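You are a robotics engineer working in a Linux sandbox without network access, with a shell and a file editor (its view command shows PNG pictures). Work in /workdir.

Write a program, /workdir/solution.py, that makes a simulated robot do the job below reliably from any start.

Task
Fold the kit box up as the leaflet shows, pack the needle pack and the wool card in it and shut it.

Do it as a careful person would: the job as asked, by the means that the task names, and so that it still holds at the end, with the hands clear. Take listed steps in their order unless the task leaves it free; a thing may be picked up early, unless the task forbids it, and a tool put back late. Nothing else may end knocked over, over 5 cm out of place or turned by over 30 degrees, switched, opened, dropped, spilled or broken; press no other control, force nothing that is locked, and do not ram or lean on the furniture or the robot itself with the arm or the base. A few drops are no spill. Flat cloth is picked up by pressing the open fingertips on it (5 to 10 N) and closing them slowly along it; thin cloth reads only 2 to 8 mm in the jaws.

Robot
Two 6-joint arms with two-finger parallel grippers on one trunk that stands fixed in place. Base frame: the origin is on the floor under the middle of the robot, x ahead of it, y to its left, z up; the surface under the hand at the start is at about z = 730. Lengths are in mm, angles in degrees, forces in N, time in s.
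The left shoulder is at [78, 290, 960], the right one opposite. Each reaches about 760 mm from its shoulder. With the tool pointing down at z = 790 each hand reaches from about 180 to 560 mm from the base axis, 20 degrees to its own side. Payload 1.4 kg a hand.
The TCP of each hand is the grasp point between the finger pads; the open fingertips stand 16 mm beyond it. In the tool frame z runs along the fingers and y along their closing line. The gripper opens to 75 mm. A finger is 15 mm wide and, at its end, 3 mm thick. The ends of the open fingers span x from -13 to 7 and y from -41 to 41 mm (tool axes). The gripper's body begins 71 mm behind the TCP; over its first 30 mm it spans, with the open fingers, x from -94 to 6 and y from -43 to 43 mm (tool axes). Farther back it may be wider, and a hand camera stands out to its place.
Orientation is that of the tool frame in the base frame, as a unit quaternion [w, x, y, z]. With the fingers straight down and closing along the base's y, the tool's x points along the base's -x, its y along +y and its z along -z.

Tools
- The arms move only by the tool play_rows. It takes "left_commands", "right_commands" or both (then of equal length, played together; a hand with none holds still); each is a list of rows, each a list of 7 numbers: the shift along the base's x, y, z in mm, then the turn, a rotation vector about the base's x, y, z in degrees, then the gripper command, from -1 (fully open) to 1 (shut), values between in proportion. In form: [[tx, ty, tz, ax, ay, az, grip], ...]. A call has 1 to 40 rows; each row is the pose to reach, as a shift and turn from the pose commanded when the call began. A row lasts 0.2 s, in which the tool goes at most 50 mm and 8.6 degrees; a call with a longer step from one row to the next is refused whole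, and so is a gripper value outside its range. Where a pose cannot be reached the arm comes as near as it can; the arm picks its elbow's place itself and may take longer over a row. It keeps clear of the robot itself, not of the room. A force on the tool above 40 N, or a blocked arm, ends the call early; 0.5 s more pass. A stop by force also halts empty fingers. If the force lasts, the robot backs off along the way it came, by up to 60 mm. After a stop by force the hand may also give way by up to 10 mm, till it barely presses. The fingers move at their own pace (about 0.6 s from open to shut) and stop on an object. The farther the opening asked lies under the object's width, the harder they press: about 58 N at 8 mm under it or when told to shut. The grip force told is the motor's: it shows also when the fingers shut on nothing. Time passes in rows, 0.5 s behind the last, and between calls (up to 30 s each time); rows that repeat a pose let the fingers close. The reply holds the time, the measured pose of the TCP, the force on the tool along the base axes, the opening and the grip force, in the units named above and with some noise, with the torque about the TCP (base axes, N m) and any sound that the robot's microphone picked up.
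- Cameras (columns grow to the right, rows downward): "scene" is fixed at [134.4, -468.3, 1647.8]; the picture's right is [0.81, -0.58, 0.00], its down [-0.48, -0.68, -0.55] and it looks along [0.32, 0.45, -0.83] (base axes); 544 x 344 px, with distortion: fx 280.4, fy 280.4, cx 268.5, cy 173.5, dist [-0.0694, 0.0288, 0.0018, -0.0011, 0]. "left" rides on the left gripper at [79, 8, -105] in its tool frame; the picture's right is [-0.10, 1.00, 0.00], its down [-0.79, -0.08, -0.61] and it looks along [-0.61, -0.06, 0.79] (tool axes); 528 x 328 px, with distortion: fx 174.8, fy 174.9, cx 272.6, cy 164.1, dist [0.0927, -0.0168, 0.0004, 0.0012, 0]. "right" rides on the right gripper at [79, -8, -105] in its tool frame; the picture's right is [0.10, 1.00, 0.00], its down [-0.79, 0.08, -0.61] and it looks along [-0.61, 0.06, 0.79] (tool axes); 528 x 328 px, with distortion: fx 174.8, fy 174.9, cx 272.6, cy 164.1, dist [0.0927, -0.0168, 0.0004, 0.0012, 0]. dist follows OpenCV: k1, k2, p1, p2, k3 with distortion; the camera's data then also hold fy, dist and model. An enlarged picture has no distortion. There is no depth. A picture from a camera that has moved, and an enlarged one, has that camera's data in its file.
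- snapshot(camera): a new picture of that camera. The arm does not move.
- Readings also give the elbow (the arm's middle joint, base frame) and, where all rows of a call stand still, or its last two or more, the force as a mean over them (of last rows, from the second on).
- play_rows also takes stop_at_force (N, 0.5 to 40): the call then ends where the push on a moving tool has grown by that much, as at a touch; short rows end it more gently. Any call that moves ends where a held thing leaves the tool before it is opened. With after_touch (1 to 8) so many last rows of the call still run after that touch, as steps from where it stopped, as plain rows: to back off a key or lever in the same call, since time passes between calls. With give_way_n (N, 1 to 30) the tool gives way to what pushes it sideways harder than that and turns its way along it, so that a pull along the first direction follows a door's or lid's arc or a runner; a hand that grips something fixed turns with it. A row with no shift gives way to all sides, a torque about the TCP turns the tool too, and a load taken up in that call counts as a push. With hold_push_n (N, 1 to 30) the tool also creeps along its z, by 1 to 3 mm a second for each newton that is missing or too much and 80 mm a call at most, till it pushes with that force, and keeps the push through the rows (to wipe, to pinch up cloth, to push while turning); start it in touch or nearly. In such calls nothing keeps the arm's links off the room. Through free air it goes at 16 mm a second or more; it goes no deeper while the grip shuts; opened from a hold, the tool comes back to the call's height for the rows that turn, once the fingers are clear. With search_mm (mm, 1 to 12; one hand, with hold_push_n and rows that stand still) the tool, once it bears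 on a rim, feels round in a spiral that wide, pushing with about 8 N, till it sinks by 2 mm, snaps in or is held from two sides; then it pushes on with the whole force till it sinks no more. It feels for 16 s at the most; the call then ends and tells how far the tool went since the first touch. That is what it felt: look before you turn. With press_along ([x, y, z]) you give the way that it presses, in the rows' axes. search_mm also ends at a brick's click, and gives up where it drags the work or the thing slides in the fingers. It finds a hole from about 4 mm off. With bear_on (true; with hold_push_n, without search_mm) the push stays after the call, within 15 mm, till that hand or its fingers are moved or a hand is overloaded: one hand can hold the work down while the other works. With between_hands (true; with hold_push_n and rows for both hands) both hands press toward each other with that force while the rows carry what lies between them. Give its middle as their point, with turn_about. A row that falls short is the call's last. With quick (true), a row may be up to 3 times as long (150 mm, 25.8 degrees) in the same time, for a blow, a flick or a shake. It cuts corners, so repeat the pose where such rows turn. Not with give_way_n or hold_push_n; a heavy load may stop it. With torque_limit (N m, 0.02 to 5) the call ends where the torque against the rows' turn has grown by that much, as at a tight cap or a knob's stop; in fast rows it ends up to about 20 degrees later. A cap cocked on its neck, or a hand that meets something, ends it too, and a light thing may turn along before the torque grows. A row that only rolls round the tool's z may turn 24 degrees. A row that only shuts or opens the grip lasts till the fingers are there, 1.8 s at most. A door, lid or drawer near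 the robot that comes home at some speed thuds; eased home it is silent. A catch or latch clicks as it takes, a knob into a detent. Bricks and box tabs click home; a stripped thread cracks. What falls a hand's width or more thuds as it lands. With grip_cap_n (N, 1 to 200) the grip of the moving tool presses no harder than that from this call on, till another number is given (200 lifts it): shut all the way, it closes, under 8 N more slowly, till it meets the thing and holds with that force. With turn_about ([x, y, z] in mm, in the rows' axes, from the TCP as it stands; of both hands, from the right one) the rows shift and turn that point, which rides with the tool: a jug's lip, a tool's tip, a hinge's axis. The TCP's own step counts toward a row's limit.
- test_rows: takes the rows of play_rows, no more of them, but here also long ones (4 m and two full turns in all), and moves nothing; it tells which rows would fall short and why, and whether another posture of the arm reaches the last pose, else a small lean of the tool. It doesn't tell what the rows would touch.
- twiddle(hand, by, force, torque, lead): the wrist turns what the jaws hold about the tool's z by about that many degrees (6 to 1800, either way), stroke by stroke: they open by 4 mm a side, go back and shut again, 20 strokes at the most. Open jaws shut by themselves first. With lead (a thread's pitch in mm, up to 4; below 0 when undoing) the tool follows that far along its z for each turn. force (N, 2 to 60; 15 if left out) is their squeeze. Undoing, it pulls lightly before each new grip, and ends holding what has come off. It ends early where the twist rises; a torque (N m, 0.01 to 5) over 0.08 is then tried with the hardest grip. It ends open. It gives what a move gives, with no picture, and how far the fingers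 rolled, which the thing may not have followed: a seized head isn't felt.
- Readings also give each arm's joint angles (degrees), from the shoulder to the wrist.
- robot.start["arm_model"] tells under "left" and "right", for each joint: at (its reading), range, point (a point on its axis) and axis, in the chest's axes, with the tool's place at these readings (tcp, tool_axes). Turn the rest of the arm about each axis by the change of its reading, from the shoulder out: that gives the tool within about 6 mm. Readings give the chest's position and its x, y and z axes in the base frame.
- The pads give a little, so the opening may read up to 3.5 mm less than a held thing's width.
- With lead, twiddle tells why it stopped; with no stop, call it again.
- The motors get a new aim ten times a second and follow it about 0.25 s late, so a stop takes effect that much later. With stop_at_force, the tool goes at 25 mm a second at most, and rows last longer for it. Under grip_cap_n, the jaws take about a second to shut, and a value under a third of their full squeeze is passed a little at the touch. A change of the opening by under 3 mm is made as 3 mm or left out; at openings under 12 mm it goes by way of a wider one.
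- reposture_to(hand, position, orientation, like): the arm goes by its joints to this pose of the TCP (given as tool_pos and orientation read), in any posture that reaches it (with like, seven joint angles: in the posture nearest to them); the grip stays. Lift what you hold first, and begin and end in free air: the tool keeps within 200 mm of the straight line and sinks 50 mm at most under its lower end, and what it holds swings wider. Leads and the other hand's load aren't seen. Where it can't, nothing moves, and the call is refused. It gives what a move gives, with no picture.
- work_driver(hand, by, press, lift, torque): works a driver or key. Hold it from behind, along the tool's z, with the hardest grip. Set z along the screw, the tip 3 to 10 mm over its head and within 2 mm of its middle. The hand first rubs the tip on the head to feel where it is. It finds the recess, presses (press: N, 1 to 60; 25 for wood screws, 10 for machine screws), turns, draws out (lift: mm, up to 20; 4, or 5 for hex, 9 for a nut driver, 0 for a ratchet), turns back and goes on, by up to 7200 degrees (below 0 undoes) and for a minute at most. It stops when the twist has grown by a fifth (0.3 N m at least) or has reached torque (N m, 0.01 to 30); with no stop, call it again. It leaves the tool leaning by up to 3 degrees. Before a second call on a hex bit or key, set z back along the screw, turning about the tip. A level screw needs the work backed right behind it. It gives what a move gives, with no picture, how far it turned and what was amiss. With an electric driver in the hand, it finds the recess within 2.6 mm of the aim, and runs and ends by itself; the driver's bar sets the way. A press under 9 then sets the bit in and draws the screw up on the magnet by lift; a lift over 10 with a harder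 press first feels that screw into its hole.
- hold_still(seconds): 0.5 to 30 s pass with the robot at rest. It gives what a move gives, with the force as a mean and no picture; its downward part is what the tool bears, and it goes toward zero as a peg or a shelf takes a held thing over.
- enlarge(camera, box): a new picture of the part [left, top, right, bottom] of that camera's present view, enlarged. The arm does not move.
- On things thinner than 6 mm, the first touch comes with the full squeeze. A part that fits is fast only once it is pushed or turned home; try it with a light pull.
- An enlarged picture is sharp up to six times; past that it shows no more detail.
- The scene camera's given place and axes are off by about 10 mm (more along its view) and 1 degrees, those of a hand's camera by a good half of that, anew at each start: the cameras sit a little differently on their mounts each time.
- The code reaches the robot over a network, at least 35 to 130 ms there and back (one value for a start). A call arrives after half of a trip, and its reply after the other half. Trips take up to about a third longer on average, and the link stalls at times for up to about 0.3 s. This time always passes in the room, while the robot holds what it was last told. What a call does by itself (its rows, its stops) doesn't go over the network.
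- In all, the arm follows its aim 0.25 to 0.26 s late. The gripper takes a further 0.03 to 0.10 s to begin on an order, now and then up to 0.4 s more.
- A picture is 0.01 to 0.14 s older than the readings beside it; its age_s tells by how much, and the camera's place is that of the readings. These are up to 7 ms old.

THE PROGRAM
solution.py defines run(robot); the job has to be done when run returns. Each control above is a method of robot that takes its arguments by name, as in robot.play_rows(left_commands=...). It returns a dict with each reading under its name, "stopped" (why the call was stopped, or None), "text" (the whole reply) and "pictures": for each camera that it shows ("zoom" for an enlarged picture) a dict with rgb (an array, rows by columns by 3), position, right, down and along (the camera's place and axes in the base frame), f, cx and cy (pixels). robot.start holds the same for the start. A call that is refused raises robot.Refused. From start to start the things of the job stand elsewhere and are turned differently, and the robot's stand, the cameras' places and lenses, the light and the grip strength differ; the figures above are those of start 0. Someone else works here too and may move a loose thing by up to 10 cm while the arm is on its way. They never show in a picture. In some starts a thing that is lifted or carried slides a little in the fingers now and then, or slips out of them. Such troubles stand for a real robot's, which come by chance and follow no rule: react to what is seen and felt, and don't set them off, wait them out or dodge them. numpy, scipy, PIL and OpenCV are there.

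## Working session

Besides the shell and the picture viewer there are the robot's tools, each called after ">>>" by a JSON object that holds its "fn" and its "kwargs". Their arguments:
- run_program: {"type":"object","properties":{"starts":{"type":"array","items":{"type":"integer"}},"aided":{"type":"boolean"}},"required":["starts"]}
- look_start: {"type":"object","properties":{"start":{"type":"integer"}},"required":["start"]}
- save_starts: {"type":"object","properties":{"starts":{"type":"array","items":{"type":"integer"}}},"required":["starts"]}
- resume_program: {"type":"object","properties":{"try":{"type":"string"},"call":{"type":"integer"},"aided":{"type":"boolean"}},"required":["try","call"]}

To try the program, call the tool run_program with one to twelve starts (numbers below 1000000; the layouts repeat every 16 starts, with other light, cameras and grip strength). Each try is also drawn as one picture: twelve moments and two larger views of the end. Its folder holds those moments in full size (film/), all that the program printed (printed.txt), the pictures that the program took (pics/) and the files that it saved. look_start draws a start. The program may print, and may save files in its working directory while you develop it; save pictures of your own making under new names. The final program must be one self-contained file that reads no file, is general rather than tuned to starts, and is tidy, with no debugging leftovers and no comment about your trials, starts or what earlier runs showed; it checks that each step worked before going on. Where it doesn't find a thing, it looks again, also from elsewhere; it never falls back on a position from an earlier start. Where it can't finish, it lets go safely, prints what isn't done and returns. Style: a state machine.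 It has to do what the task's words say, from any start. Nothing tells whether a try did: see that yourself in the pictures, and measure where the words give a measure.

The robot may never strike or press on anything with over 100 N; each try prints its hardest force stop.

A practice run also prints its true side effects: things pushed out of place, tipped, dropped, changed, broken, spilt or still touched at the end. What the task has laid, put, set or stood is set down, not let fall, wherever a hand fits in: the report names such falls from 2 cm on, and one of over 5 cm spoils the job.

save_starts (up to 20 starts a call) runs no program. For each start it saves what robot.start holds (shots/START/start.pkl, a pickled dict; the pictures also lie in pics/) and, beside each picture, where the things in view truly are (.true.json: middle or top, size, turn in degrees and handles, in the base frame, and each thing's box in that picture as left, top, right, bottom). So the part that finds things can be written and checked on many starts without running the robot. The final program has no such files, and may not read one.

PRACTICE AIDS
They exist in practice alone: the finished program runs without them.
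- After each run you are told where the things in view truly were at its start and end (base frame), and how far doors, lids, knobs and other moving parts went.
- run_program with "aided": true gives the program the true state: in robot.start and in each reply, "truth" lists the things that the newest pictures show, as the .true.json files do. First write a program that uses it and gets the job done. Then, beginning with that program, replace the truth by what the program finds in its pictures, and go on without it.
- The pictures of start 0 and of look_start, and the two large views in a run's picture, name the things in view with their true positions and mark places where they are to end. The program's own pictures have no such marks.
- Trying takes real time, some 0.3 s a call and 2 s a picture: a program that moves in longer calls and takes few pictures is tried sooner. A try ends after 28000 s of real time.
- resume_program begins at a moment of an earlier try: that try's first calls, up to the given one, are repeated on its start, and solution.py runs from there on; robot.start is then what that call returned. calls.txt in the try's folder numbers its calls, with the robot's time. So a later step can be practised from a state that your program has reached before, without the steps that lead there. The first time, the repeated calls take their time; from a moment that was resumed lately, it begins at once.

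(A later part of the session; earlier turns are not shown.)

```bash
cd /workdir; cat src/c_box.py; cat src/d_see.py
```

```text
# ---------------------------------------------------------------- the box

CARD = 3.0


def mirrored(outline):
    return [(-u, v) for u, v in outline[::-1]]


_SIDE = [(86.5, -73.4), (137.5, -73.4), (137.5, 73.4), (86.5, 73.4)]
_FRONT_EAR = [(89.8, -132.3), (126, -132.3), (135.7, -113), (135.7, -73.4), (89.8, -73.4)]
_BACK_EAR = [(90, 73.4), (136, 73.4), (136, 111.3), (125.7, 131), (90, 131)]
_WING = [(82, 133.5), (83.3, 133.5), (91.3, 135.4), (99.5, 141), (107.6, 150.4), (116.6, 163.8), (125.3, 180.3),
         (125.6, 246.6), (82, 263.4)]
_INNER = [(30, -182), (32, -184.9), (63.5, -184.9), (65, -182), (80.5, -182), (83.8, -134.5)]

# name: parent, a point on the crease, the way out from the crease, outline; all on the flat blank,
# with u across it and v toward the lid
PANELS = {
    "floor": (None, (0, 76.5), (0, 1), [(-86.5, -76.5), (86.5, -76.5), (86.5, 76.5), (-86.5, 76.5)]),
    "left side": ("floor", (-86.5, 0), (-1, 0), mirrored(_SIDE)),
    "right side": ("floor", (86.5, 0), (1, 0), _SIDE),
    "left front ear": ("left side", (-113, -73.4), (0, -1), mirrored(_FRONT_EAR)),
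    "right front ear": ("right side", (113, -73.4), (0, -1), _FRONT_EAR),
    "left back ear": ("left side", (-113, 73.4), (0, 1), mirrored(_BACK_EAR)),
    "right back ear": ("right side", (113, 73.4), (0, 1), _BACK_EAR),
    "front wall": ("floor", (0, -76.5), (0, -1), [(-88.2, -127.5), (88.2, -127.5), (88.2, -76.5), (-88.2, -76.5)]),
    "wall top": ("front wall", (0, -127.5), (0, -1),
                 [(-84.2, -134.5), (84.2, -134.5), (84.2, -127.5), (-84.2, -127.5)]),
    "inner wall": ("wall top", (0, -134.5), (0, -1), _INNER + mirrored(_INNER)),
    "back wall": ("floor", (0, 76.5), (0, 1), [(-86.5, 76.5), (86.5, 76.5), (86.5, 127.5), (-86.5, 127.5)]),
    "lid": ("back wall", (0, 127.5), (0, 1), [(-83.3, 127.5), (83.3, 127.5), (83.3, 270.5), (-83.3, 270.5)]),
    "left lid wing": ("lid", (-82, 213), (-1, 0), mirrored(_WING)),
    "right lid wing": ("lid", (82, 213), (1, 0), _WING),
    "lid flap": ("lid", (0, 270.5), (0, 1), [(-77.4, 270.5), (77.4, 270.5), (66, 312.5), (-66, 312.5)]),
}
CREASES = list(PANELS)[1:]
FRONT = ["front wall", "wall top", "inner wall"]
LOCKED = {"front wall": 90, "wall top": 84, "inner wall": 96}
TRAY = {**LOCKED, "left side": 89, "right side": 89, "left front ear": 90, "right front ear": 90}
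SHUT = {"back wall": 88, "lid": 93, "lid flap": 86}
GAPING = {"back wall": 45, "lid": 40, "lid flap": 74}


def _rim():
    """Points round every panel: panel number, place, and the outward normal, on the flat blank."""
    rows = []
    for index, (_, _, _, outline) in enumerate(PANELS.values()):
        corners = vec(*outline)
        sense = np.sign(cv2.contourArea(corners.astype("f4"), True))
        for a, b in zip(corners, np.roll(corners, -1, 0)):
            count, (du, dv) = int(np.linalg.norm(b - a) / 5) + 1, unit(b - a) * sense
            rows += [(index, *(a + (b - a) * i / count), 0, dv * (i > 0), -du * (i > 0), 0) for i in range(count)]
    rows = vec(*rows)
    return rows[:, 0].astype(int), rows[:, 1:4], rows[:, 4:]


def _faces():
    """Points across every panel: panel number and place on the flat blank."""
    rows = vec(*[(index, u, v, 0) for index, (_, _, _, outline) in enumerate(PANELS.values())
                 for u in range(-132, 133, 12) for v in range(-180, 313, 12)
                 if cv2.pointPolygonTest(np.float32(outline), (u, v), False) > 0])
    return rows[:, 0].astype(int), rows[:, 1:]


RIM_PANEL, RIM, RIM_NORMAL = _rim()
FACE_PANEL, FACE = _faces()


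def springback(peak):
    """The angle at which a crease comes to rest after it was bent to a peak."""
    return max(0.0, 0.62 * (peak - 12))


class Crease:
    """A crease in space: a point on it, the way its flap would lie unfolded, and its parent's inner normal."""

    def __init__(self, point, out, up, length, angle):
        self.point, self.out, self.up, self.length, self.angle = point, out, up, length, angle

    def radial(self, angle):
        return self.out * cosd(angle) + self.up * sind(angle)

    def normal(self, angle):
        return self.up * cosd(angle) - self.out * sind(angle)

    def at(self, angle, radius):
        return self.point + radius * self.radial(angle)

    def face(self, angle, radius):
        """A point on the outer face of the flap."""
        return self.at(angle, radius) - CARD / 2 * self.normal(angle)


class Box:
    """Where the blank lies and how far each crease is folded.

    Among the angles, "tipped" runs from 0, with the floor on the table, to 1, with the back wall and the lid on it.
    """

    def __init__(self, x, y, yaw, angles=None):
        self.x, self.y, self.yaw = x, y, yaw
        self.angles = dict(angles or dict.fromkeys([*CREASES, "tipped"], 0.0))

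    def but(self, angles):
        return Box(self.x, self.y, self.yaw, {**self.angles, **angles})

    @property
    def back(self):
        return heading(self.yaw + 90)

    @property
    def away(self):
        return heading(self.yaw) * np.sign(cosd(self.yaw))

    def pair(self, part):
        """The names of the two panels of a kind, the one farther from the robot first."""
        return [f"{side} {part}" for side in (("right", "left") if cosd(self.yaw) > 0 else ("left", "right"))]

    def toward(self, goal, share):
        return Box(self.x + (goal.x - self.x) * share, self.y + (goal.y - self.y) * share,
                   self.yaw + wrapped(goal.yaw - self.yaw) * share,
                   {name: angle + (goal.angles[name] - angle) * share for name, angle in self.angles.items()})

    def place(self, away, back, up=0.0):
        """A point counted from the floor's middle: away from the robot, toward the lid, and up from the table."""
        return vec(self.x, self.y, TABLE + up) + away * self.away + back * self.back

    @cached_property
    def frames(self):
        """For each panel the turn and shift that take flat blank points (u, v, 0) into the base frame."""
        frames = {None: (turn(Z * self.yaw), vec(self.x, self.y, TABLE + CARD / 2))}
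        angles = {**self.angles, "floor": -self.angles["tipped"] * self.angles["back wall"]}
        for name, (parent, point, (du, dv), _) in PANELS.items():
            R, t = frames[parent]
            fold, pivot = turn(vec(dv, -du, 0) * angles[name]), vec(*point, 0)
            frames[name] = R @ fold, t + R @ (pivot - fold @ pivot)
        return {name: frames[name] for name in PANELS}

    def placed(self, panels, points):
        R, t = (np.array(part)[panels] for part in zip(*self.frames.values()))
        return np.einsum("nij,nj->ni", R, points) + t

    @cached_property
    def rim(self):
        """The rim points in space, their outward normals, and the normals of their panels."""
        points = self.placed(RIM_PANEL, RIM)
        return points, self.placed(RIM_PANEL, RIM + RIM_NORMAL) - points, self.placed(RIM_PANEL, RIM + Z) - points

    @cached_property
    def cloud(self):
        """Points all over the card."""
        return np.vstack([self.rim[0], self.placed(FACE_PANEL, FACE)])

    @cached_property
    def airspace(self):
        """The points that a hand must pass over: a box that lies on its lid may rock back at a touch."""
        return np.vstack([self.cloud, self.but({"tipped": 0}).cloud]) if self.angles["tipped"] else self.cloud

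    @cached_property
    def standing(self):
        """The points of the card that stand above the table."""
        return self.cloud[self.cloud[:, 2] > TABLE + 12]

    def middle(self, name):
        return self.rim[0][RIM_PANEL == list(PANELS).index(name)].mean(0)

    def crease(self, name, shift=(0, 0, 0)):
        parent, point, out, outline = PANELS[name]
        R, t = self.frames[parent]
        length = 47.5 if name == "inner wall" else max((vec(*corner) - point) @ out for corner in outline)
        return Crease(t + R @ vec(*point, 0) + shift, R @ vec(*out, 0), R[:, 2], length, self.angles[name])

    def flap(self, name, shift=(0, 0, 0)):
        """A level crease, with its flap's angle counted from the table."""
        crease, out = self.crease(name, shift), turn(Z * self.yaw) @ vec(*PANELS[name][2], 0)
        radial = crease.radial(crease.angle)
        slope = (np.degrees(np.arctan2(radial[2], radial @ out)) + 30) % 360 - 30
        return Crease(crease.point, out, Z, crease.length, slope)


# ---------------------------------------------------------------- seeing

FINGER = vec((7, 0, 17), (-7, 0, 17), (7, 4, 17), (-7, 4, 17), (-58, 0, -28), (-58, 14, -28), (7, 28, -48),
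             (-62, 28, -48), (7, 0, -72), (-95, 0, -72), (-95, 30, -72), (7, 30, -72))
PALM = vec(*product((7, -95), (60, -60), (-66, -100)))
APEXES = vec((5.5, -39.6, 15.5), (5.5, 39.6, 15.5))
CAMERA_DOUBT = (1.0, 0.25)   # mm and degrees, once the arms are calibrated
EDGE_NOISE = 3.0             # variance of an edge point, in pixels squared

# length, width and height of each thing, and the length of its coloured part
THINGS = {"wool card": (110, 51, 18, 86), "needle pack": (135, 36, 20, 135)}
Patch = namedtuple("Patch", "place heading area cut whole")


def behind(balls, origin, rays):
    """Which rays from a point meet one of these balls."""
    centres = balls[:, :3] - origin
    along = np.maximum(rays / np.linalg.norm(rays, axis=-1, keepdims=True) @ centres.T, 0)
    return ((centres ** 2).sum(1) - along ** 2 < balls[:, 3] ** 2).any(-1)


class View:
    """A picture of a hand camera, freed of distortion, with the arm's reading at that moment."""

    def __init__(self, arm, picture, other_arm, table_edge=-np.inf):
        self.arm, self.q, self.play = arm, arm.q, arm.play
        p, R = arm.reading
        self.mount = (R.T @ (picture["position"] - p),
                      R.T @ np.column_stack([picture[axis] for axis in ("right", "down", "along")]))
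        self.f, self.centre = picture["f"], vec(picture["cx"], picture["cy"])
        given, plain = (vec((self.f, 0, self.centre[0]), (0, fy, self.centre[1]), (0, 0, 1))
                        for fy in (picture.get("fy", self.f), self.f))
        source = cv2.GaussianBlur(picture["rgb"].astype("f4"), (0, 0), 0.6)
        maps = cv2.initUndistortRectifyMap(given, vec(*picture.get("dist", np.zeros(5))), None, plain,
                                           source.shape[1::-1], cv2.CV_32FC1)
        rgb = cv2.remap(source, *maps, cv2.INTER_LINEAR, borderValue=(np.nan,) * 3)
        hidden = np.isnan(rgb[..., 0]).astype("u1")
        finger = FINGER + (0, arm.width / 2, 0)
        for part in (finger, finger * (1, -1, 1), PALM):
            cv2.fillConvexPoly(hidden, cv2.convexHull(self.pixels(part, self.mounted(arm.errors)).astype("i4")), 1)
        self.free = cv2.dilate(hidden, np.ones((7, 7)), borderValue=1) == 0
        camera = self.camera()
        pixels = np.dstack(np.indices(hidden.shape)[::-1])
        self.open = self.free & ~behind(other_arm, camera[0], self.rays(pixels, camera))
        self.rgb = np.nan_to_num(rgb) + 3
        self.sort_colours(self.open & (self.on_plane(pixels, TABLE, camera)[..., 0] > table_edge))

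    def sort_colours(self, inland):
        """Balance the colours on the white table, and mark what is table, card, wool and needle pack.

        Card counts only over the table, since a wooden floor has the same colour.
        """
        light = self.rgb.mean(2)
        grey = inland & (np.ptp(self.rgb, axis=2) < 0.3 * light) & (light > 0.5 * np.percentile(light, 95))
        white = np.full(3, 200.0)
        if grey.sum() > 500:
            warmth = (self.rgb[..., 0] - self.rgb[..., 2]) / (3 * light)
            white = np.median(self.rgb[grey & (warmth < np.percentile(warmth[grey], 12) + 0.04)], axis=0)
        red, green, blue = np.moveaxis(self.rgb / white, 2, 0)
        self.light = (red + green + blue) / 3
        self.tint = (red - blue) / (3 * self.light)
        self.table = self.open & (self.light > 0.45) & (abs(self.tint) < 0.055)
        self.card = inland & (self.light > 0.2) & (self.tint > 0.08) & (1 - blue / green > 0.8 * (1 - green / red))
        self.things = {"wool card": self.open & (red > 0.2) & (green < 0.42 * red) & (blue > green),
                       "needle pack": self.open & (green > 0.2) & (self.tint < -0.06) & (green > 1.14 * red)}

    def imagined(self, aim):
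        """This view as it would be framed from another pose."""
        view = copy.copy(self)
        view.q, view.play = self.arm.joints(aim)[0], 0
        return view

    def mounted(self, errors):
        return self.mount[0] + errors[12:15], turn(errors[15:]) @ self.mount[1]

    def camera(self, errors=None):
        """The camera's place and axes in the base frame."""
        errors = self.arm.errors if errors is None else errors
        (p, R), (place, axes) = self.arm.true_pose(self.q, self.play, errors), self.mounted(errors)
        return p + R @ place, R @ axes

    def pixels(self, points, camera):
        local = (points - camera[0]) @ camera[1]
        return local[..., :2] / np.maximum(local[..., 2:], 3) * self.f + self.centre

    def rays(self, pixels, camera):
        return (pixels - self.centre) / self.f @ camera[1][:, :2].T + camera[1][:, 2]

    def on_plane(self, pixels, height, camera):
        rays = self.rays(pixels, camera)
        return camera[0] + rays * (height - camera[0][2]) / np.minimum(rays[..., 2:], -0.05)

    @staticmethod
    def sample(image, pixels, order=0):
        return map_coordinates(image, [pixels[..., 1], pixels[..., 0]], order=order)

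    def drawn(self, box, camera, scale=1):
        """Where the box would show in this picture."""
        points, _, normals = box.rim
        image = np.zeros([scale * n for n in self.open.shape], "u1")
        for face in (-CARD / 2, CARD / 2):
            corners = (((self.pixels(points + face * normals, camera) + 0.5) * scale - 0.5) * 8).astype("i4")
            for outline in np.split(corners, np.flatnonzero(np.diff(RIM_PANEL)) + 1):
                cv2.fillPoly(image, [outline], 1, shift=3)
        return image.view(bool)

    def mismatch(self, box, camera):
        drawn = self.drawn(box, camera)
        return np.count_nonzero(drawn & self.table) - np.count_nonzero(drawn & self.card)

    def outline(self, box, camera):
        """The rim points that would show against the table: their numbers, places, pixels and normals."""
        points, outward, normals = box.rim
        along = np.cross(normals, outward)
        across = np.cross(along, points - camera[0])
        across *= np.sign((across * outward).sum(1))[:, None]
        points = points + CARD / 2 * np.sign((across * normals).sum(1))[:, None] * normals
        at = self.pixels(points, camera)
        normal = (self.pixels(points + along, camera) - at)[:, ::-1] * (1, -1)
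        normal *= np.sign((normal * (self.pixels(points + 1e-2 * across, camera) - at)).sum(1))[:, None]
        normal /= np.linalg.norm(normal, axis=1)[:, None] + 1e-9
        drawn, seen = self.drawn(box, camera, 3), outward.any(1) & ((points - camera[0]) @ camera[1][:, 2] > 20)
        for step in (1, 2.5, 4):
            seen &= ~self.sample(drawn, (at + step * normal + 0.5) * 3 - 0.5)
        for step in (-3, 3):
            seen &= self.sample(self.free, at + step * normal)
        return np.flatnonzero(seen), points[seen], at[seen], normal[seen]

    def edges(self, at, normal, reach):
        """How far along its normal the card's edge lies from each pixel (nan if none), and which can be judged."""
        steps = np.arange(-reach - 1.5, reach + 1.6, 0.5)
        line = at[:, None] + steps[:, None] * normal[:, None]
        tint, light = self.sample(self.tint, line, 1), self.sample(self.light * self.open, line, 1)
        drop = (tint[:, :-4] - tint[:, 4:]) * (light[:, 4:] > 0.33) * (light[:, :-4] > 0.12)
        best = drop[:, 1:-1].argmax(1) + 1
        before, peak, after = (drop[np.arange(len(best)), best + i] for i in (-1, 0, 1))
        offset = steps[best + 2] + 0.25 * (before - after) / np.minimum(before - 2 * peak + after, -1e-6)
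        offset[(peak < 0.025) | (abs(offset) > reach + 0.5)] = np.nan
        return offset, self.sample(self.table | self.card, at + 3.5 * normal) & self.sample(self.open, at - 3 * normal)

    def slopes(self, points, at, normal, camera, rates):
        """How outline pixels move along their normals with the box's unknowns, and with the camera's pose."""
        rays = points - camera[0]
        gradient = np.column_stack([self.f * normal, ((self.centre - at) * normal).sum(1)]) @ camera[1].T
        gradient /= (rays @ camera[1][:, 2])[:, None]
        return np.einsum("knj,nj->nk", rates, gradient), -np.hstack([gradient, np.radians(np.cross(rays, gradient))])

    def find(self, name, level=TABLE):
        """The patches of a thing's colour that lie on the table or on the card."""
        _, width, height, length = THINGS[name]
        camera, patches = self.camera(), []
        mask = cv2.morphologyEx(self.things[name].astype("u1"), cv2.MORPH_CLOSE, np.ones((5, 5)))
        for contour in cv2.findContours(mask, cv2.RETR_EXTERNAL, cv2.CHAIN_APPROX_SIMPLE)[0]:
            hull = cv2.convexHull(contour)
            if cv2.contourArea(hull) < 40:
                continue
            blob = cv2.fillConvexPoly(np.zeros_like(mask), hull, 1)
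            ring, surround = (cv2.dilate(blob, np.ones((size, size))) > blob for size in (9, 27))
            foot, top = (cv2.convexHull(self.on_plane(hull[:, 0], z, camera)[:, :2].astype("f4"))
                         for z in (level, level + height))
            area, shape = cv2.intersectConvexConvex(foot, top)
            if 300 < area < 1.6 * length * width and np.mean((self.table | self.card)[surround]) > 0.3:
                middle, size, angle = cv2.minAreaRect(shape)
                cut = self.open[ring].mean() < 0.97
                whole = not cut and abs(max(size) - length) < 16 and height - 6 < min(size) < width + 12
                patches.append(Patch(vec(*middle, level), angle + 90 * (size[1] > size[0]), area, cut, whole))
        return [patch for patch in patches if patch.place[0] < 800 and abs(patch.place[1]) < 750]


class Fit:
    """The box laid into views. Unknowns: the box's place, crease angles, and a shift and turn of each camera."""

    def __init__(self, views, box, creases=(), place=(10, 10, 4), camera=CAMERA_DOUBT):
        self.views, self.prior, self.names = views, box, list(creases)
        self.cameras = [view.camera() for view in views]
        self.size = 3 + len(self.names)
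        self.spread = vec(*place, *[creases[name] for name in self.names], *np.repeat(camera * len(views), 3))
        self.values = np.zeros(len(self.spread))
        self.covariance = np.diag(self.spread[:self.size] ** 2)
        self.share, self.count = 0.0, 0

    def model(self, values):
        old = self.prior
        angles = {name: old.angles[name] + value for name, value in zip(self.names, values[3:])}
        return (Box(*(vec(old.x, old.y, old.yaw) + values[:3]), {**old.angles, **angles}),
                [(place + change[:3], turn(change[3:]) @ axes)
                 for (place, axes), change in zip(self.cameras, values[self.size:].reshape(-1, 6))])

    @property
    def box(self):
        return self.model(self.values)[0]

    def rates(self):
        """How the rim points move with each unknown of the box."""
        steps = 0.01 * np.eye(len(self.values))[:self.size]
        return (vec(*[self.model(self.values + step)[0].rim[0] for step in steps]) - self.box.rim[0]) / 0.01

    def cost(self, values):
        box, cameras = self.model(values)
        return (sum(view.mismatch(box, camera) for view, camera in zip(self.views, cameras))
                + 8 * np.sum((values / self.spread) ** 2))

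    def is_sound(self):
        """Whether most of the outline was found, and little bare table shows inside it."""
        box, cameras = self.model(self.values)
        inside = [(view.drawn(box, camera), view) for view, camera in zip(self.views, cameras)]
        table, card = (sum(np.count_nonzero(drawn & getattr(view, kind)) for drawn, view in inside)
                       for kind in ("table", "card"))
        return self.share >= 0.7 and table < 0.25 * card

    def search(self, steps=(1, 0.5, 0.25)):
        """Match areas: scan each doubtful crease, then creep downhill in steps that are shares of each spread."""
        axes, best = np.diag(self.spread), self.cost(self.values)
        for share in steps:
            for sweep in range(12):
                start = best
                for i in np.flatnonzero(self.spread >= 3):
                    scan = 3 <= i < self.size and self.spread[i] > 10 and share == 1 and sweep < 2
                    trials = [self.values + move * axes[i]
                              for move in (np.linspace(-5, 2.5, 31) if scan else (-share, share))]
                    costs = [self.cost(trial) for trial in trials]
                    if min(costs) < best:
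                        best, self.values = min(costs), trials[np.argmin(costs)]
                if best > start - 3:
                    break
        return self

    def refine(self, reaches=(8, 5, 3, 2, 2)):
        """Match edges. Notes the share of the outline that was found, and the doubt that is left."""
        stiffness = np.diag(EDGE_NOISE / self.spread ** 2)
        for reach in reaches:
            (box, cameras), rates, parts = self.model(self.values), self.rates(), []
            for view, camera in zip(self.views, cameras):
                index, points, at, normal = view.outline(box, camera)
                offset, clear = view.edges(at, normal, reach)
                parts.append([part[clear]
                              for part in (-offset, *view.slopes(points, at, normal, camera, rates[:, index]))])
            misses, by_box, by_camera = zip(*parts)
            miss, slopes = np.concatenate(misses), np.hstack([np.vstack(by_box), block_diag(*by_camera)])
            for _ in range(4):
                weight = np.nan_to_num(1 / (1 + (miss / max(0.6, reach / 4)) ** 2))
                normal = slopes.T @ (slopes * weight[:, None]) + stiffness
                step = -np.linalg.solve(normal, slopes.T @ np.nan_to_num(weight * miss) + stiffness @ self.values)
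                self.values += step
                miss = miss + slopes @ step
        self.count = np.count_nonzero(abs(miss) < 1.2)
        self.share = self.count / max(len(miss), 1)
        self.covariance = EDGE_NOISE * np.linalg.inv(normal)[:self.size, :self.size]
        return self

    def foresee(self, views, other_arm, table_edge):
        """For each imagined view: the doubt that it would leave, and how much of the outline it would show."""
        box, rates, results = self.box, self.rates(), []
        known = block_diag(np.linalg.inv(self.covariance), np.diag(np.repeat(CAMERA_DOUBT, 3) ** -2))
        for view in views:
            camera = view.camera()
            index, points, at, normal = view.outline(box, camera)
            clear = view.on_plane(at + 4 * normal, TABLE, camera)[:, 0] > table_edge
            clear &= ~behind(other_arm, camera[0], points - camera[0])
            slopes = np.hstack(view.slopes(points, at, normal, camera, rates[:, index]))[clear]
            variances = np.diag(np.linalg.inv(known + slopes.T @ slopes / EDGE_NOISE))
            results.append((np.sqrt(variances[:self.size]), clear.sum()))
        return results


CELL = 5.0
GRID = np.dstack([*np.meshgrid(np.arange(100, 900, CELL), np.arange(-700, 700, CELL), indexing="ij"),
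                  np.full((160, 280), TABLE)])


def from_above(views, kind):
    """In how many views each cell of the table's plane shows as table, as card, or at all (open)."""
    return sum(view.sample(getattr(view, kind), view.pixels(GRID, view.camera())).astype("f4") for view in views)


def find_blank(views):
    """The place and turn at which the flat blank best covers the card that is seen."""
    evidence, finds = from_above(views, "card") - from_above(views, "table"), []
    for yaw in range(-180, 180, 6):
        shape = np.zeros((151, 151), "u1")
        for *_, outline in PANELS.values():
            corners = vec(*outline) @ turn(Z * yaw)[:2, :2].T / CELL + 75
            cv2.fillPoly(shape, [corners[:, ::-1].round().astype("i4")], 1)
        weights = 1.6 * shape - 0.6 * cv2.dilate(shape, np.ones((15, 15)))
        score = cv2.filter2D(evidence, -1, weights.astype("f4"), borderType=cv2.BORDER_CONSTANT)
        finds.append((score.max(), *GRID.reshape(-1, 3)[score.argmax(), :2], yaw))
    return Box(*max(finds)[1:])


def find_moved(views, boxes):
    """Of these boxes, shifted and turned by up to a hand's breadth or so, the one that covers the card best."""
    fits = [Fit(views, box, place=(40, 40, 16)).search((1, 0.5, 0.25, 0.12)) for box in boxes]
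    return min(fits, key=lambda fit: fit.cost(fit.values)).box


def find_lost(views, box):
    """A partly folded box anywhere on the table."""
    evidence = cv2.blur(from_above(views, "card") - from_above(views, "table"), (31, 31))
    x, y, _ = GRID.reshape(-1, 3)[evidence.argmax()] - box.cloud.mean(0) + box.place(0, 0)
    return find_moved(views, [box, *[Box(x, y, box.yaw + turned, box.angles) for turned in (-50, 0, 50)]])


def find_table_edge(views, box):
    """The x at which the white table begins. Where that does not show, as far as the flat blank reaches."""
    blank = cv2.convexHull(((box.cloud[:, 1::-1] - GRID[0, 0, 1::-1]) / CELL).astype("i4"))
    bare = (abs(GRID[..., 1]) < 320) & (cv2.fillConvexPoly(np.zeros(GRID.shape[:2], "u1"), blank, 1) == 0)
    white, seen = (np.convolve((from_above(views, kind) * bare).sum(1), np.ones(5), "valid")
                   for kind in ("table", "open"))
    xs = GRID[5:-4, 0, 0]
    step = (white[5:] / (seen[5:] + 50) - (white[:-5] + 50) / (seen[:-5] + 50)) * (xs < box.x - 80)
    return xs[step.argmax()] if step.max() > 0.25 else box.cloud[:, 0].min()


def find_apexes(views):
    """The pixels of the two dark fingertips, which alone stay put in all views of one camera."""
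    still, finds, zoom = np.median([view.rgb.max(2) for view in views], axis=0), [], 8
    for u, v in views[0].pixels(APEXES, views[0].mount).astype(int) - 25:
        window = still[v:v + 55, u:u + 51]
        level = 0.45 * np.percentile(window, 5) + 0.55 * np.median(window[:12])
        dark = cv2.resize(window, None, fx=zoom, fy=zoom, interpolation=cv2.INTER_CUBIC) < level
        _, labels, stats, _ = cv2.connectedComponentsWithStats(dark.astype("u1"))
        rows, columns = np.nonzero(labels == 1 + np.argmax(stats[1:, cv2.CC_STAT_AREA]))
        finds.append((u + (columns[rows < rows.min() + 1.5 * zoom].mean() + 0.5) / zoom - 0.5,
                      v + rows.min() / zoom - 0.5))
    return vec(*finds)


class Calibration:
    """Both arms' errors and the blank's place, from the camera poses that pictures of the flat blank tell."""

    SPREAD = np.tile(np.repeat((2, 2, 8, 1, 6, 0.7), 3), 2)

    def __init__(self, arms, box):
        self.arms, self.box, self.sightings, self.apexes = arms, box, [], {}

    def add(self, view):
        """Note where the camera is on the blank. False if the blank does not show well."""
        fit = Fit([view], self.box, place=(0.01,) * 3, camera=(10, 3)).search().refine()
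        if fit.share < 0.85 or fit.count < 110:
            return False
        (place, axes), (R, t) = fit.model(fit.values)[1][0], self.box.frames["floor"]
        self.sightings.append((view, R.T @ (place - t), R.T @ axes))
        return True

    def misses(self, values):
        errors, (R, t) = dict(zip(HANDS, values[3:].reshape(2, 18))), Box(*values[:3]).frames["floor"]
        parts = []
        for view, on_blank, turned in self.sightings:
            place, axes = view.camera(errors[view.arm.hand])
            parts += [place + 250 * axes[:, 2] - t - R @ (on_blank + 250 * turned[:, 2]),
                      4 * rotvec(axes @ (R @ turned).T)]
        for hand, (view, found) in self.apexes.items():
            parts.append(5 * (view.pixels(APEXES, view.mounted(errors[hand])) - found).ravel())
        return np.concatenate([*parts, values[3:] / self.SPREAD])

    def solve(self):
        """Update the arms and the blank. Gives the miss of each sighting, in mm."""
        start = np.concatenate([(self.box.x, self.box.y, self.box.yaw), *[self.arms[hand].errors for hand in HANDS]])
        result = least_squares(self.misses, start, loss="soft_l1", f_scale=2, x_scale="jac", max_nfev=15)
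        self.box = Box(*result.x[:3])
        for hand, errors in zip(HANDS, result.x[3:].reshape(2, 18)):
            self.arms[hand].errors = errors
            self.arms[hand].rest()
        return np.linalg.norm(result.fun[:6 * len(self.sightings)].reshape(-1, 6), axis=1)
```

```bash
cd /workdir; ls runs | tail -15; cat cl.sh; ./cl.sh 092_start62 698 800 | cut -c1-230 | head -90
```

```text
089_start24
090_start24
091_start24
092_start40
092_start48
092_start49
092_start50
092_start51
092_start53
092_start54
092_start57
092_start58
092_start61
092_start62
092_start63
#!/bin/bash
# cl.sh RUN from to [pattern-to-drop]
awk -v a=$2 -v b=$3 '{if(match($0,/^ +#[0-9]+/)){n=substr($1,2)+0}; if(n>=a&&n<=b)print}' /workdir/runs/$1*/calls_log.txt | grep -v "${4:-settle\|travel}" | sed 's/  */ /g;s/\[ /[/g;s/ \]/]/g;s/^ //;s/ [a-z_<>]*\// /' | cut -c1-200
#705 press:1294 l[-1.7 52. -0.6] m[1.7 -2. 3.6] w0 F16 L86 r[-20.7 -125.3 107.3] m[0.7 -1. -0.8] w47 F0 L6 | [413, -50] 2.0 t0 fw=50 iw=15 wt=29
#711 lock_front:1550 l[-1.7 52. -0.5] m[1.7 -2. 3.5] w0 F16 L86 r[-19.3 -112.9 75.] m[-0.7 1.7 -0.3] w47 F2 L1 | [413, -50] 2.0 t0 fw=51 iw=18 wt=29
#712 lock_front:1550 l[-1.7 51.6 -0.4] m[1.7 -1.6 3.4] w0 F16 L83 r[-20. -86.5 78.5] m[-0. 0.3 2.1] w47 F2 L4 | [413, -50] 2.0 t0 fw=70 iw=19 wt=30
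#713 lock_front:1550 l[-1.4 51.6 -0.2] m[1.4 -1.6 3.2] w0 F16 L81 r[-20.2 -66. 75.2] m[0.2 1.1 3.3] w47 F2 L3 | [413, -50] 2.0 t0 fw=82 iw=22 wt=34
#714 lock_front:1550 l[-1.6 51.8 -0.3] m[1.6 -1.8 3.3] w0 F16 L82 r[-20.5 -52.2 66.6] m[0.5 4. 3.6] w47 F3 L13 | [413, -50] 2.0 t0 fw=90 iw=27 wt=40
#715 lock_front:1550 l[-1.7 52. -0.4] m[1.7 -2. 3.4] w0 F15 L84 r[-20.7 -49.2 57.2] m[0.7 4.5 4.2] w47 F5 L16 | [413, -50] 2.0 t0 fw=90 iw=35 wt=51
#716 lock_front:1550 l[-2. 52. -0.3] m[2. -2. 3.3] w0 F15 L90 r[-20.5 -49.4 45.8] m[0.5 5. 1.2] w47 F5 L24 | [413, -50] 2.0 t0 fw=91 iw=43 wt=65
#717 lock_front:1550 l[-1.6 53.2 -0.7] m[1.6 -3.2 3.7] w0 F17 L97 r[-20.1 -57. 31.9] m[0.1 4.9 0.1] w47 F5 L27 | [413, -50] 2.0 t0 fw=89 iw=44 wt=91
#718 lock_front:1555 l[-0.8 50.9 0.4] m[0.8 -0.9 2.6] w0 F16 L71 r[-21.1 -79.3 25.] m[1.1 1.3 7.] w50 F5 L26 | [413, -50] 2.0 t1 fw=90 iw=32 wt=71
#719 lock_front:1555 l[-0.9 50.9 0.4] m[0.9 -0.9 2.6] w0 F14 L71 r[-21.4 -79.4 27.2] m[1.4 1.4 2.8] w47 F6 L23 | [413, -50] 2.0 t0 fw=90 iw=33 wt=78
#720 lock_front:1555 l[-1.3 51.3 0.1] m[1.3 -1.3 2.9] w0 F15 L72 r[-21.9 -79.2 25.9] m[1.9 1.2 -1.9] w43 F8 L24 | [413, -50] 2.0 t0 fw=90 iw=38 wt=84
NOTE lock_front:1555 row 1 (right hand): the held thing left the tool; the comma
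#721 lock_front:1555 l[0.1 47.3 4.4] m[-0.1 2.7 -1.4] w0 F1 L81 r[-21.8 -81.6 25.] m[1.8 3.6 -8.] w37 F1 L26 | [413, -50] 2.0 t0 fw=90 iw=43 wt=91
#722 lock_front:1555 l[-1.5 50.7 0.] m[1.5 -0.7 3.] w0 F17 L76 r[-21.4 -79.1 21.7] m[1.4 1.1 -4.7] w37 F7 L22 | [413, -50] 2.0 t0 fw=90 iw=42 wt=93
NOTE lock_front:1555 row 1 (right hand): the held thing left the tool; the comma
#723 lock_front:1555 l[-0.4 46.3 4.6] m[0.4 3.7 -1.6] w0 F2 L85 r[-21.9 -80.6 13.8] m[1.9 2.6 -1.8] w28 F1 L19 | [413, -50] 2.0 t0 fw=90 iw=55 wt=98
#724 lock_front:1555 l[-0.7 50.5 -0.3] m[0.7 -0.5 3.3] w0 F16 L80 r[-21.7 -79.5 12.] m[1.7 1.5 0.] w28 F7 L17 | [413, -50] 2.0 t0 fw=90 iw=55 wt=98
#725 lock_front:1555 l[-1. 50.7 -0.6] m[1. -0.7 3.6] w0 F18 L80 r[-21.4 -78.1 12.] m[1.4 0.1 -1.] w23 F7 L12 | [413, -50] 2.0 t0 fw=89 iw=65 wt=95
#726 lock_front:1556 l[-1.1 50.9 -0.7] m[1.1 -0.9 3.7] w0 F19 L83 r[-21.2 -79.3 13.3] m[1.2 1.3 -2.3] w9 F5 L6 | [413, -50] 2.0 t0 fw=90 iw=110 wt=70
#727 lock_front:1557 l[-1.1 50.9 -0.7] m[1.1 -0.9 3.7] w0 F18 L83 r[-21.2 -79.5 13.2] m[1.2 1.5 -2.2] w9 F4 L6 | [413, -50] 2.0 t0 fw=90 iw=110 wt=70
#728 lock_front:1559 l[-1. 50.9 -0.7] m[1. -0.9 3.7] w0 F18 L83 r[-21.5 -80.6 10.6] m[1.5 2.6 -3.6] w9 F16 L34 | [413, -50] 2.0 t0 fw=90 iw=110 wt=70
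#729 lock_front:1559 l[-1. 50.9 -0.8] m[1. -0.9 3.8] w0 F17 L83 r[-21.6 -80.7 10.6] m[1.6 2.7 -3.6] w9 F16 L34 | [413, -50] 2.0 t0 fw=90 iw=110 wt=70
#730 lock_front:1560 l[-0.9 51. -0.8] m[0.9 -1. 3.8] w0 F18 L83 r[-21.5 -80.6 10.6] m[1.5 2.6 -3.6] w9 F16 L34 | [413, -50] 2.0 t0 fw=90 iw=110 wt=70
NOTE lock_front:1555 row 2 (right hand): the force on the tool passed its limit at 40 N (the readings are from after the stop); the commanded pose is now the measured one
#731 lock_front:1555 l[0.5 45.8 4.4] m[-0.5 4.2 -1.4] w0 F1 L90 r[-21.8 -84.1 0.7] m[1.8 6.1 9.3] w17 F1 L17 | [413, -50] 2.0 t0 fw=90 iw=109 wt=70
TROUBLE Trouble('the robot stopped a move') ['inner_wall:1947', 'w:2130', 'lock_front:1555', 'work:1314', 'move_both:369', 'play:405']
#732 let_go:1086 l[-1.6 53.8 19.9] m[3.4 -1.9 0.3] w15 F2 L4 r[-21.4 -75.7 16.8] m[-0.2 -0.1 -0.] w17 F2 L17 | [413, -50] 2.0 t0 fw=90 iw=109 wt=70
#733 let_go:1087 l[3. 87.3 51.1] m[6.1 -2.5 6.1] w15 F2 L10 r[-21.4 -75.7 16.9] m[-0.2 -0.1 -0.1] w17 F1 L17 | [413, -50] 2.0 t0 fw=90 iw=109 wt=70
#737 let_go:1086 r[-21.5 -76.1 17.] m[0.2 0.4 -0.1] w32 F1 L1 | [413, -49] 2.0 t0 fw=90 iw=108 wt=70
#738 let_go:1087 r[-20.5 -76.2 63.3] m[0.1 0.1 3.5] w32 F1 L11 | [413, -49] 2.0 t0 fw=90 iw=108 wt=70
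see r (406,-49,1) err[-7.3 0.1 -0.5] fw=93/90 iw=14/108 q0.82/201/2
STATE inner_wall 746 1556.6
#749 press:1294 r[-48.7 -69.4 49.6] m[3.7 -0.6 6.4] w0 F24 L64 | [413, -49] 2.0 t0 fw=90 iw=108 wt=70
#750 press_wall_top:1575 r[-48.9 -69.6 49.4] m[3.9 -0.4 6.6] w0 F24 L63 | [413, -49] 2.0 t0 fw=90 iw=107 wt=70
#751 lift:1081 r[-45.1 -68.2 97.7] m[0.1 -1.8 -1.7] w0 F2 L5 | [413, -49] 2.0 t0 fw=90 iw=108 wt=70
see r (408,-49,2) err[-5.4 -0.3 -0.3] fw=90/90 rs=92/88 ls=89/89 rbe=93/90 lbe=90/91 q0.97/221/2
STATE inner_wall 756 1581.7
#762 press:1294 r[39.7 -71.2 47.4] m[5.3 1.2 8.6] w0 F26 L90 | [413, -49] 2.0 t0 fw=90 iw=107 wt=70
#763 press_wall_top:1575 r[39.2 -71.6 47.1] m[5.8 1.6 8.9] w0 F26 L89 | [413, -49] 2.0 t0 fw=90 iw=107 wt=70
#764 lift:1081 r[42.7 -71.7 97.] m[2.3 1.7 -1.] w0 F2 L7 | [413, -49] 2.0 t0 fw=90 iw=107 wt=70
see r (407,-48,2) err[-6. 0.6 -0.3] fw=89/90 rs=92/88 ls=89/89 rbe=93/90 lbe=90/91 q0.98/202/2
STATE inner_wall 769 1609.0
#772 press:1294 r[-4.9 -70.4 48.] m[4.9 0.4 8.] w0 F24 L74 | [413, -49] 2.0 t0 fw=90 iw=107 wt=71
#773 press_wall_top:1575 r[-5.1 -70.6 47.8] m[5.1 0.6 8.2] w0 F24 L74 | [413, -49] 2.0 t0 fw=90 iw=107 wt=71
#774 lift:1081 r[-0.1 -69.4 97.4] m[0.1 -0.6 -1.4] w0 F1 L6 | [413, -49] 2.0 t0 fw=90 iw=107 wt=70
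see r (407,-50,2) err[-6. -1. -0.4] fw=90/90 rs=91/88 ls=89/89 rbe=93/90 lbe=90/91 q0.94/188/2
STATE inner_wall 779 1639.2
#782 press:1294 r[-50.4 -71.6 48.9] m[5.4 1.6 7.1] w0 F23 L62 | [413, -49] 2.0 t0 fw=90 iw=106 wt=71
#783 press_wall_top:1575 r[-50.5 -71.3 48.9] m[5.5 1.3 7.1] w0 F24 L62 | [413, -49] 2.0 t0 fw=90 iw=106 wt=71
#784 lift:1081 r[-45.1 -70.3 95.6] m[0.1 0.3 0.4] w0 F1 L7 | [413, -49] 2.0 t0 fw=90 iw=106 wt=70
see r (406,-51,2) err[-6.7 -2. -0.3] fw=90/90 rs=92/88 ls=89/89 rbe=92/90 lbe=90/91 q0.97/216/2
STATE inner_wall 789 1668.9
#792 press:1294 r[41.4 -69.1 47.5] m[3.6 -0.9 8.5] w0 F25 L89 | [413, -49] 2.0 t0 fw=90 iw=106 wt=71
#793 press_wall_top:1575 r[41.2 -69.3 47.3] m[3.8 -0.7 8.7] w0 F25 L89 | [413, -49] 2.0 t0 fw=90 iw=106 wt=71
#794 lift:1081 r[44.5 -69.1 97.] m[0.5 -0.9 -1.] w0 F2 L7 | [413, -49] 2.0 t0 fw=90 iw=106 wt=70
see r (407,-51,2) err[-6.3 -2.2 -0.3] fw=91/90 rs=91/88 ls=89/89 rbe=90/90 lbe=90/91 q0.93/185/2
STATE inner_wall 799 1698.1
```

```bash
cd /workdir; cat t35.py; python3 t35.py 092_start50 lf,bw,l 1164 1167
```

```text
exec(open('dev/vt.py').read())
def get(run,n):
    f=sorted(x for x in glob.glob(f'runs/{run}*/p*.pkl') if int(x[-8:-4])>=int(n))[0]
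    d=pickle.load(open(f,'rb'));a=Arm.__new__(Arm);vars(a).update(d['arms'][d['hand']]);return View(a,d['pic'],d['other'],d['edge']),d
if __name__=='__main__':
  run=sys.argv[1];names={ ''.join(w[0] for w in n.split()):n for n in CREASES}
  cre={names[a]:25. if i==0 else 6. for i,a in enumerate(sys.argv[2].split(','))}
  vs=[get(run,n) for n in sys.argv[3:]];V=[v for v,_ in vs];d=vs[0][1];B=Box(*d['box']).but({'front wall':90,'wall top':84,'inner wall':96,'left front ear':90,'right front ear':90,'left side':89,'right side':89} if d['box'][3]['front wall']>80 else {});T=tbox(list(d['truth'].values()),B.angles)[0]
  print('edge',d['edge'],B.x,B.y,B.yaw,{k:(round(v),round(T.angles[k])) for k,v in B.angles.items()})
  for i in range(1,len(V)+1):
    for tag,F in(('search',Fit(V[:i],B,cre).search().refine()),('plain',Fit(V[:i],B,cre).refine()),('true',Fit(V[:i],B.but({**T.angles,'tipped':B.angles['tipped']}),cre).refine())):
        print(i,tag,round(F.share,2),F.count,F.values[:F.size],[round(F.box.angles[n]) for n in cre],np.sqrt(np.diag(F.covariance)))
  F=Fit(V,B,cre).search().refine();box,cs=F.model(F.values);ims=[]
  for v,c in zip(V,cs):
    im=paint(v,box,c,True);idx,pts,at,nr=v.outline(box,c);off,cl=v.edges(at,nr,2)
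    for p,o,k in zip(at,off,cl):
        if k: cv2.circle(im,tuple(int(x) for x in p),2,(255,255,255) if abs(o)<1.2 else (255,0,0),-1)
    ims.append(im)
  sheet(ims,2)
edge 200.0 391.74591454381954 -66.66167538753363 1.5286071274151027 {'left side': (89, 90), 'right side': (89, 90), 'left front ear': (90, 90), 'right front ear': (90, 90), 'left back ear': (90, 89), 'right back ear': (93, 89), 'front wall': (90, 89), 'wall top': (84, 90), 'inner wall': (96, 90), 'back wall': (32, 35), 'lid': (4, 1), 'left lid wing': (90, 90), 'right lid wing': (96, 91), 'lid flap': (72, 67), 'tipped': (1, 1)}
1 search 0.95 168 [ 1.7  4.6 -0.1 -9.7  1.2 -2.3] [62, 33, 1] [1.3 1.7 0.3 2.4 1.1 0.6]
1 plain 0.95 168 [ 1.7  4.6 -0.1 -9.8  1.2 -2.3] [62, 33, 1] [1.3 1.7 0.3 2.4 1.1 0.6]
1 true 0.95 167 [ 1.7  5.1 -0.2 -5.1 -1.2  0.4] [62, 34, 1] [1.4 1.7 0.3 2.5 1.2 0.6]
2 search 0.91 331 [ 1.5  5.   0.  -8.5  0.1 -2.4] [63, 32, 1] [1.1 1.2 0.2 2.1 0.7 0.4]
2 plain 0.89 322 [ 1.5  3.3  0.  -9.2  0.1 -2.1] [63, 32, 2] [1.1 1.2 0.2 2.  0.7 0.4]
2 true 0.95 345 [ 1.4  3.9  0.1 -4.7 -2.2  0.1] [62, 33, 1] [1.1 1.1 0.2 2.1 0.6 0.4]
```

```bash
cd /workdir; for r in runs/092_*; do echo $r; grep -n "lock_front:15\(56\|57\|59\|60\)\|click" $r/calls_log.txt | sed 's/  */ /g;s/\[ /[/g;s/ \]/]/g;s/ l\[[^]]*\] m\[[^]]*\] w0 F1[0-9] L[0-9]*//;s/ r\[[^]]*\] m\[[^]]*\] w0 F1[0-9] L[0-9]* |/ |/; s/^[0-9]*://; s/[a-z_<>]*\/lock_front//; s/| .* t[0-9]//' | cut -c1-120 | head -16; done
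```

```text
runs/092_start40
 #664 :1556 l[23.8 -79.2 14.8] m[-3.8 1.2 -3.8] w9 F5 L10  fw=90 iw=110 wt=70
 #665 :1557 l[23.8 -79.2 14.7] m[-3.8 1.2 -3.7] w8 F4 L10 r[2. 50.7 -1.3] m[-2. -0.7 4.3] w0 F20 L89  fw=90 iw=110 wt=70
 #666 :1559 l[24.1 -79.7 13.9] m[-4.1 1.7 -6.9] w8 F17 L36  fw=90 iw=110 wt=70
 #667 :1559 l[24.1 -79.7 13.9] m[-4.1 1.7 -6.9] w8 F17 L36  fw=90 iw=110 wt=70
 #668 :1560 l[24.1 -79.7 13.9] m[-4.1 1.7 -6.9] w8 F18 L36  fw=90 iw=110 wt=70
 #671 :1556 l[21.8 -79.3 18.6] m[-1.8 1.3 6.4] w8 F3 L8  fw=90 iw=111 wt=69
 #672 :1557 l[21.8 -79.3 18.6] m[-1.8 1.3 6.4] w8 F2 L8  fw=90 iw=111 wt=69
 #673 :1559 l[22.2 -79.3 17.9] m[-2.2 1.3 -10.9] w8 F18 L40  fw=90 iw=111 wt=69
 NOTE :1559 heard: click, click
 #674 :1559 l[21.2 -79.2 2.4] m[-1.2 1.2 4.6] w10 F8 L25 r[1.8 51. -1.5] m[-1.8 -1. 4.5] w0 F20 L89  fw=90 iw=97 wt=83
 #675 :1560 l[21.2 -79.3 2.3] m[-1.2 1.3 4.7] w9 F12 L25  fw=90 iw=97 wt=83
runs/092_start48
 #585 :1556 r[-21.8 -77.4 17.5] m[1.8 -0.6 -6.5] w9 F5 L7  fw=90 iw=108 wt=72
 #586 :1557 r[-21.8 -77.4 17.4] m[1.8 -0.6 -6.4] w8 F4 L7  fw=90 iw=108 wt=72
 #587 :1559 r[-22.4 -78.8 15.5] m[2.4 0.8 -8.5] w8 F16 L39  fw=90 iw=108 wt=72
 NOTE :1559 heard: click, click
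 #588 :1559 r[-21.2 -79.5 2.3] m[1.2 1.5 4.7] w9 F8 L26  fw=90 iw=97 wt=83
 #589 :1560 r[-21.1 -79.6 1.4] m[1.1 1.6 5.6] w9 F7 L26  fw=90 iw=97 wt=83
runs/092_start49
 #595 :1556 r[-22.3 -77.5 14.2] m[2.3 -0.5 -3.2] w9 F4 L6  fw=90 iw=110 wt=70
 #596 :1557 r[-22.2 -77.5 14.2] m[2.2 -0.5 -3.2] w9 F3 L6  fw=90 iw=110 wt=70
 #597 :1559 r[-22.7 -77.8 12.] m[2.7 -0.2 -5.] w9 F15 L33  fw=90 iw=110 wt=70
 NOTE :1559 heard: click, click
 #598 :1559 r[-22.3 -78.4 2.6] m[2.3 0.4 4.4] w9 F5 L24  fw=90 iw=98 wt=82
 #599 :1560 r[-22.3 -78.3 0.1] m[2.3 0.3 6.9] w9 F8 L22  fw=90 iw=98 wt=82
runs/092_start50
 #585 :1556 r[-22.1 -77.2 17.4] m[2.1 -0.8 -6.4] w9 F5 L6  fw=90 iw=111 wt=70
 #586 :1557 r[-22.1 -77.6 17.2] m[2.1 -0.4 -6.2] w9 F3 L6  fw=90 iw=110 wt=70
 #587 :1559 r[-22.3 -78.4 15.5] m[2.3 0.4 -8.5] w8 F17 L36  fw=90 iw=110 wt=70
 NOTE :1559 heard: click, click
 #588 :1559 r[-21.6 -78.5 0.5] m[1.6 0.5 6.5] w9 F7 L22  fw=90 iw=98 wt=82
 #589 :1560 r[-21.6 -78.5 0.5] m[1.6 0.5 6.5] w9 F10 L22  fw=90 iw=98 wt=82
runs/092_start51
 #637 :1556 l[21.8 -77. 13.5] m[-1.8 -1. -2.5] w8 F3 L5 r[3.5 51.4 -0.7] m[-3.5 -1.4 3.7] w0 F20 L79  fw=90 iw=108 wt=72
 #638 :1557 l[21.9 -77.1 13.5] m[-1.9 -0.9 -2.5] w8 F3 L5  fw=90 iw=108 wt=72
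 #639 :1559 l[22.3 -77.8 12.3] m[-2.3 -0.2 -5.3] w8 F15 L35  fw=90 iw=108 wt=72
 NOTE :1559 heard: click, click
 #640 :1559 l[21.5 -78.5 8.] m[-1.5 0.5 -1.] w9 F11 L30  fw=90 iw=99 wt=81
 #641 :1560 l[21.3 -78.4 6.4] m[-1.3 0.4 0.6] w9 F9 L29  fw=90 iw=99 wt=81
runs/092_start53
 #703 :1556 l[21.6 -76.7 14.3] m[-1.6 -1.3 -3.3] w9 F3 L5  fw=90 iw=108 wt=72
 #704 :1557 l[21.3 -77.1 14.3] m[-1.3 -0.9 -3.3] w8 F3 L5  fw=90 iw=108 wt=72
 #705 :1559 l[21.4 -77.4 12.6] m[-1.4 -0.6 -5.6] w8 F16 L33  fw=90 iw=108 wt=72
 NOTE :1559 heard: click, click
 #706 :1559 l[21.5 -77.8 1.4] m[-1.5 -0.2 5.6] w9 F8 L22  fw=90 iw=97 wt=83
 #707 :1560 l[21.5 -77.8 1.3] m[-1.5 -0.2 5.7] w9 F10 L22  fw=90 iw=97 wt=83
runs/092_start54
 #609 :1556 r[-22.6 -78.6 15.7] m[2.6 0.6 -4.7] w8 F4 L7  fw=90 iw=109 wt=71
 #610 :1557 r[-22.6 -78.6 15.7] m[2.6 0.6 -4.7] w8 F3 L7  fw=90 iw=109 wt=71
 #611 :1559 r[-22.8 -79.4 14.] m[2.8 1.4 -7.] w8 F16 L35  fw=90 iw=109 wt=71
 NOTE :1559 heard: click, click
 #612 :1559 r[-22.2 -79.9 1.1] m[2.2 1.9 5.9] w10 F9 L23  fw=90 iw=98 wt=82
 #613 :1560 r[-22.1 -79.9 1.1] m[2.1 1.9 5.9] w10 F9 L23  fw=90 iw=98 wt=82
runs/092_start57
 #729 :1556 r[-21.6 -74.4 14.9] m[1.6 -3.6 -3.9] w9 F5 L8  fw=90 iw=110 wt=70
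 #730 :1557 r[-21.6 -74.4 14.8] m[1.6 -3.6 -3.8] w9 F5 L8  fw=90 iw=110 wt=70
 #731 :1559 r[-22.1 -75.2 12.9] m[2.1 -2.8 -5.9] w9 F15 L34  fw=90 iw=110 wt=70
 #732 :1559 r[-22.1 -75.2 12.8] m[2.1 -2.8 -5.8] w9 F17 L34  fw=90 iw=110 wt=70
 #733 :1560 r[-22.1 -75.2 12.8] m[2.1 -2.8 -5.8] w9 F18 L34  fw=90 iw=110 wt=70
 #736 :1556 r[-21. -74.1 18.6] m[1. -3.9 6.4] w8 F3 L9  fw=90 iw=111 wt=69
 #737 :1557 r[-21. -74.1 18.6] m[1. -3.9 6.4] w8 F2 L9  fw=90 iw=111 wt=69
 #738 :1559 r[-21.7 -74.6 15.9] m[1.7 -3.4 -8.9] w8 F20 L37  fw=90 iw=111 wt=69
 NOTE :1559 heard: click, click
 #739 :1559 r[-21.6 -74.6 4.5] m[1.6 -3.4 2.5] w10 F11 L26  fw=90 iw=98 wt=82
 #740 :1560 r[-21.5 -74.6 3.7] m[1.5 -3.4 3.3] w10 F10 L25  fw=90 iw=98 wt=82
runs/092_start58
 #573 :1556 r[-19.7 -76.7 14.5] m[-0.3 -1.3 -3.5] w9 F5 L5  fw=90 iw=110 wt=70
 #574 :1557 r[-19.8 -76.8 14.3] m[-0.2 -1.2 -3.3] w8 F3 L5  fw=90 iw=110 wt=70
 #575 :1559 r[-20.2 -76.9 13.4] m[0.2 -1.1 -6.4] w8 F15 L34  fw=90 iw=110 wt=70
 NOTE :1559 heard: click, click
 #576 :1559 r[-19.9 -77.1 4.] m[-0.1 -0.9 3.] w10 F9 L25  fw=90 iw=98 wt=82
 #577 :1560 r[-19.8 -77. 3.1] m[-0.2 -1. 3.9] w10 F9 L24  fw=90 iw=98 wt=82
runs/092_start61
 #581 :1556 r[-22.2 -78.2 13.] m[2.2 0.2 -2.] w8 F3 L5  fw=90 iw=110 wt=70
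 #582 :1557 r[-22. -78.1 13.2] m[2. 0.1 -2.2] w8 F3 L5  fw=90 iw=110 wt=70
 #583 :1559 r[-22.6 -78.7 10.8] m[2.6 0.7 -3.8] w8 F15 L32  fw=90 iw=110 wt=70
 NOTE :1559 heard: click, click
 #584 :1559 r[-22.4 -79. 0.9] m[2.4 1. 6.1] w9 F8 L23  fw=90 iw=98 wt=82
 #585 :1560 r[-22.4 -79. 0.8] m[2.4 1. 6.2] w9 F10 L23  fw=90 iw=98 wt=82
runs/092_start62
 #726 :1556 r[-21.2 -79.3 13.3] m[1.2 1.3 -2.3] w9 F5 L6  fw=90 iw=110 wt=70
 #727 :1557 r[-21.2 -79.5 13.2] m[1.2 1.5 -2.2] w9 F4 L6  fw=90 iw=110 wt=70
 #728 :1559 r[-21.5 -80.6 10.6] m[1.5 2.6 -3.6] w9 F16 L34  fw=90 iw=110 wt=70
 #729 :1559 r[-21.6 -80.7 10.6] m[1.6 2.7 -3.6] w9 F16 L34  fw=90 iw=110 wt=70
 #730 :1560 r[-21.5 -80.6 10.6] m[1.5 2.6 -3.6] w9 F16 L34  fw=90 iw=110 wt=70
runs/092_start63
 #623 :1556 r[-20. -76.2 16.6] m[-0. -1.8 -5.6] w9 F6 L6  fw=90 iw=108 wt=72
 #624 :1557 r[-20. -76.4 16.5] m[0. -1.6 -5.5] w8 F4 L6  fw=90 iw=108 wt=72
 #625 :1559 r[-20.4 -77.3 15.] m[0.4 -0.7 -8.] w8 F15 L35  fw=90 iw=108 wt=72
 NOTE :1559 heard: click, click
 #626 :1559 r[-19.3 -77.9 7.4] m[-0.7 -0.1 -0.4] w10 F9 L28  fw=90 iw=98 wt=82
 #627 :1560 r[-19.3 -77.8 6.1] m[-0.7 -0.2 0.9] w9 F8 L26  fw=90 iw=98 wt=82
```

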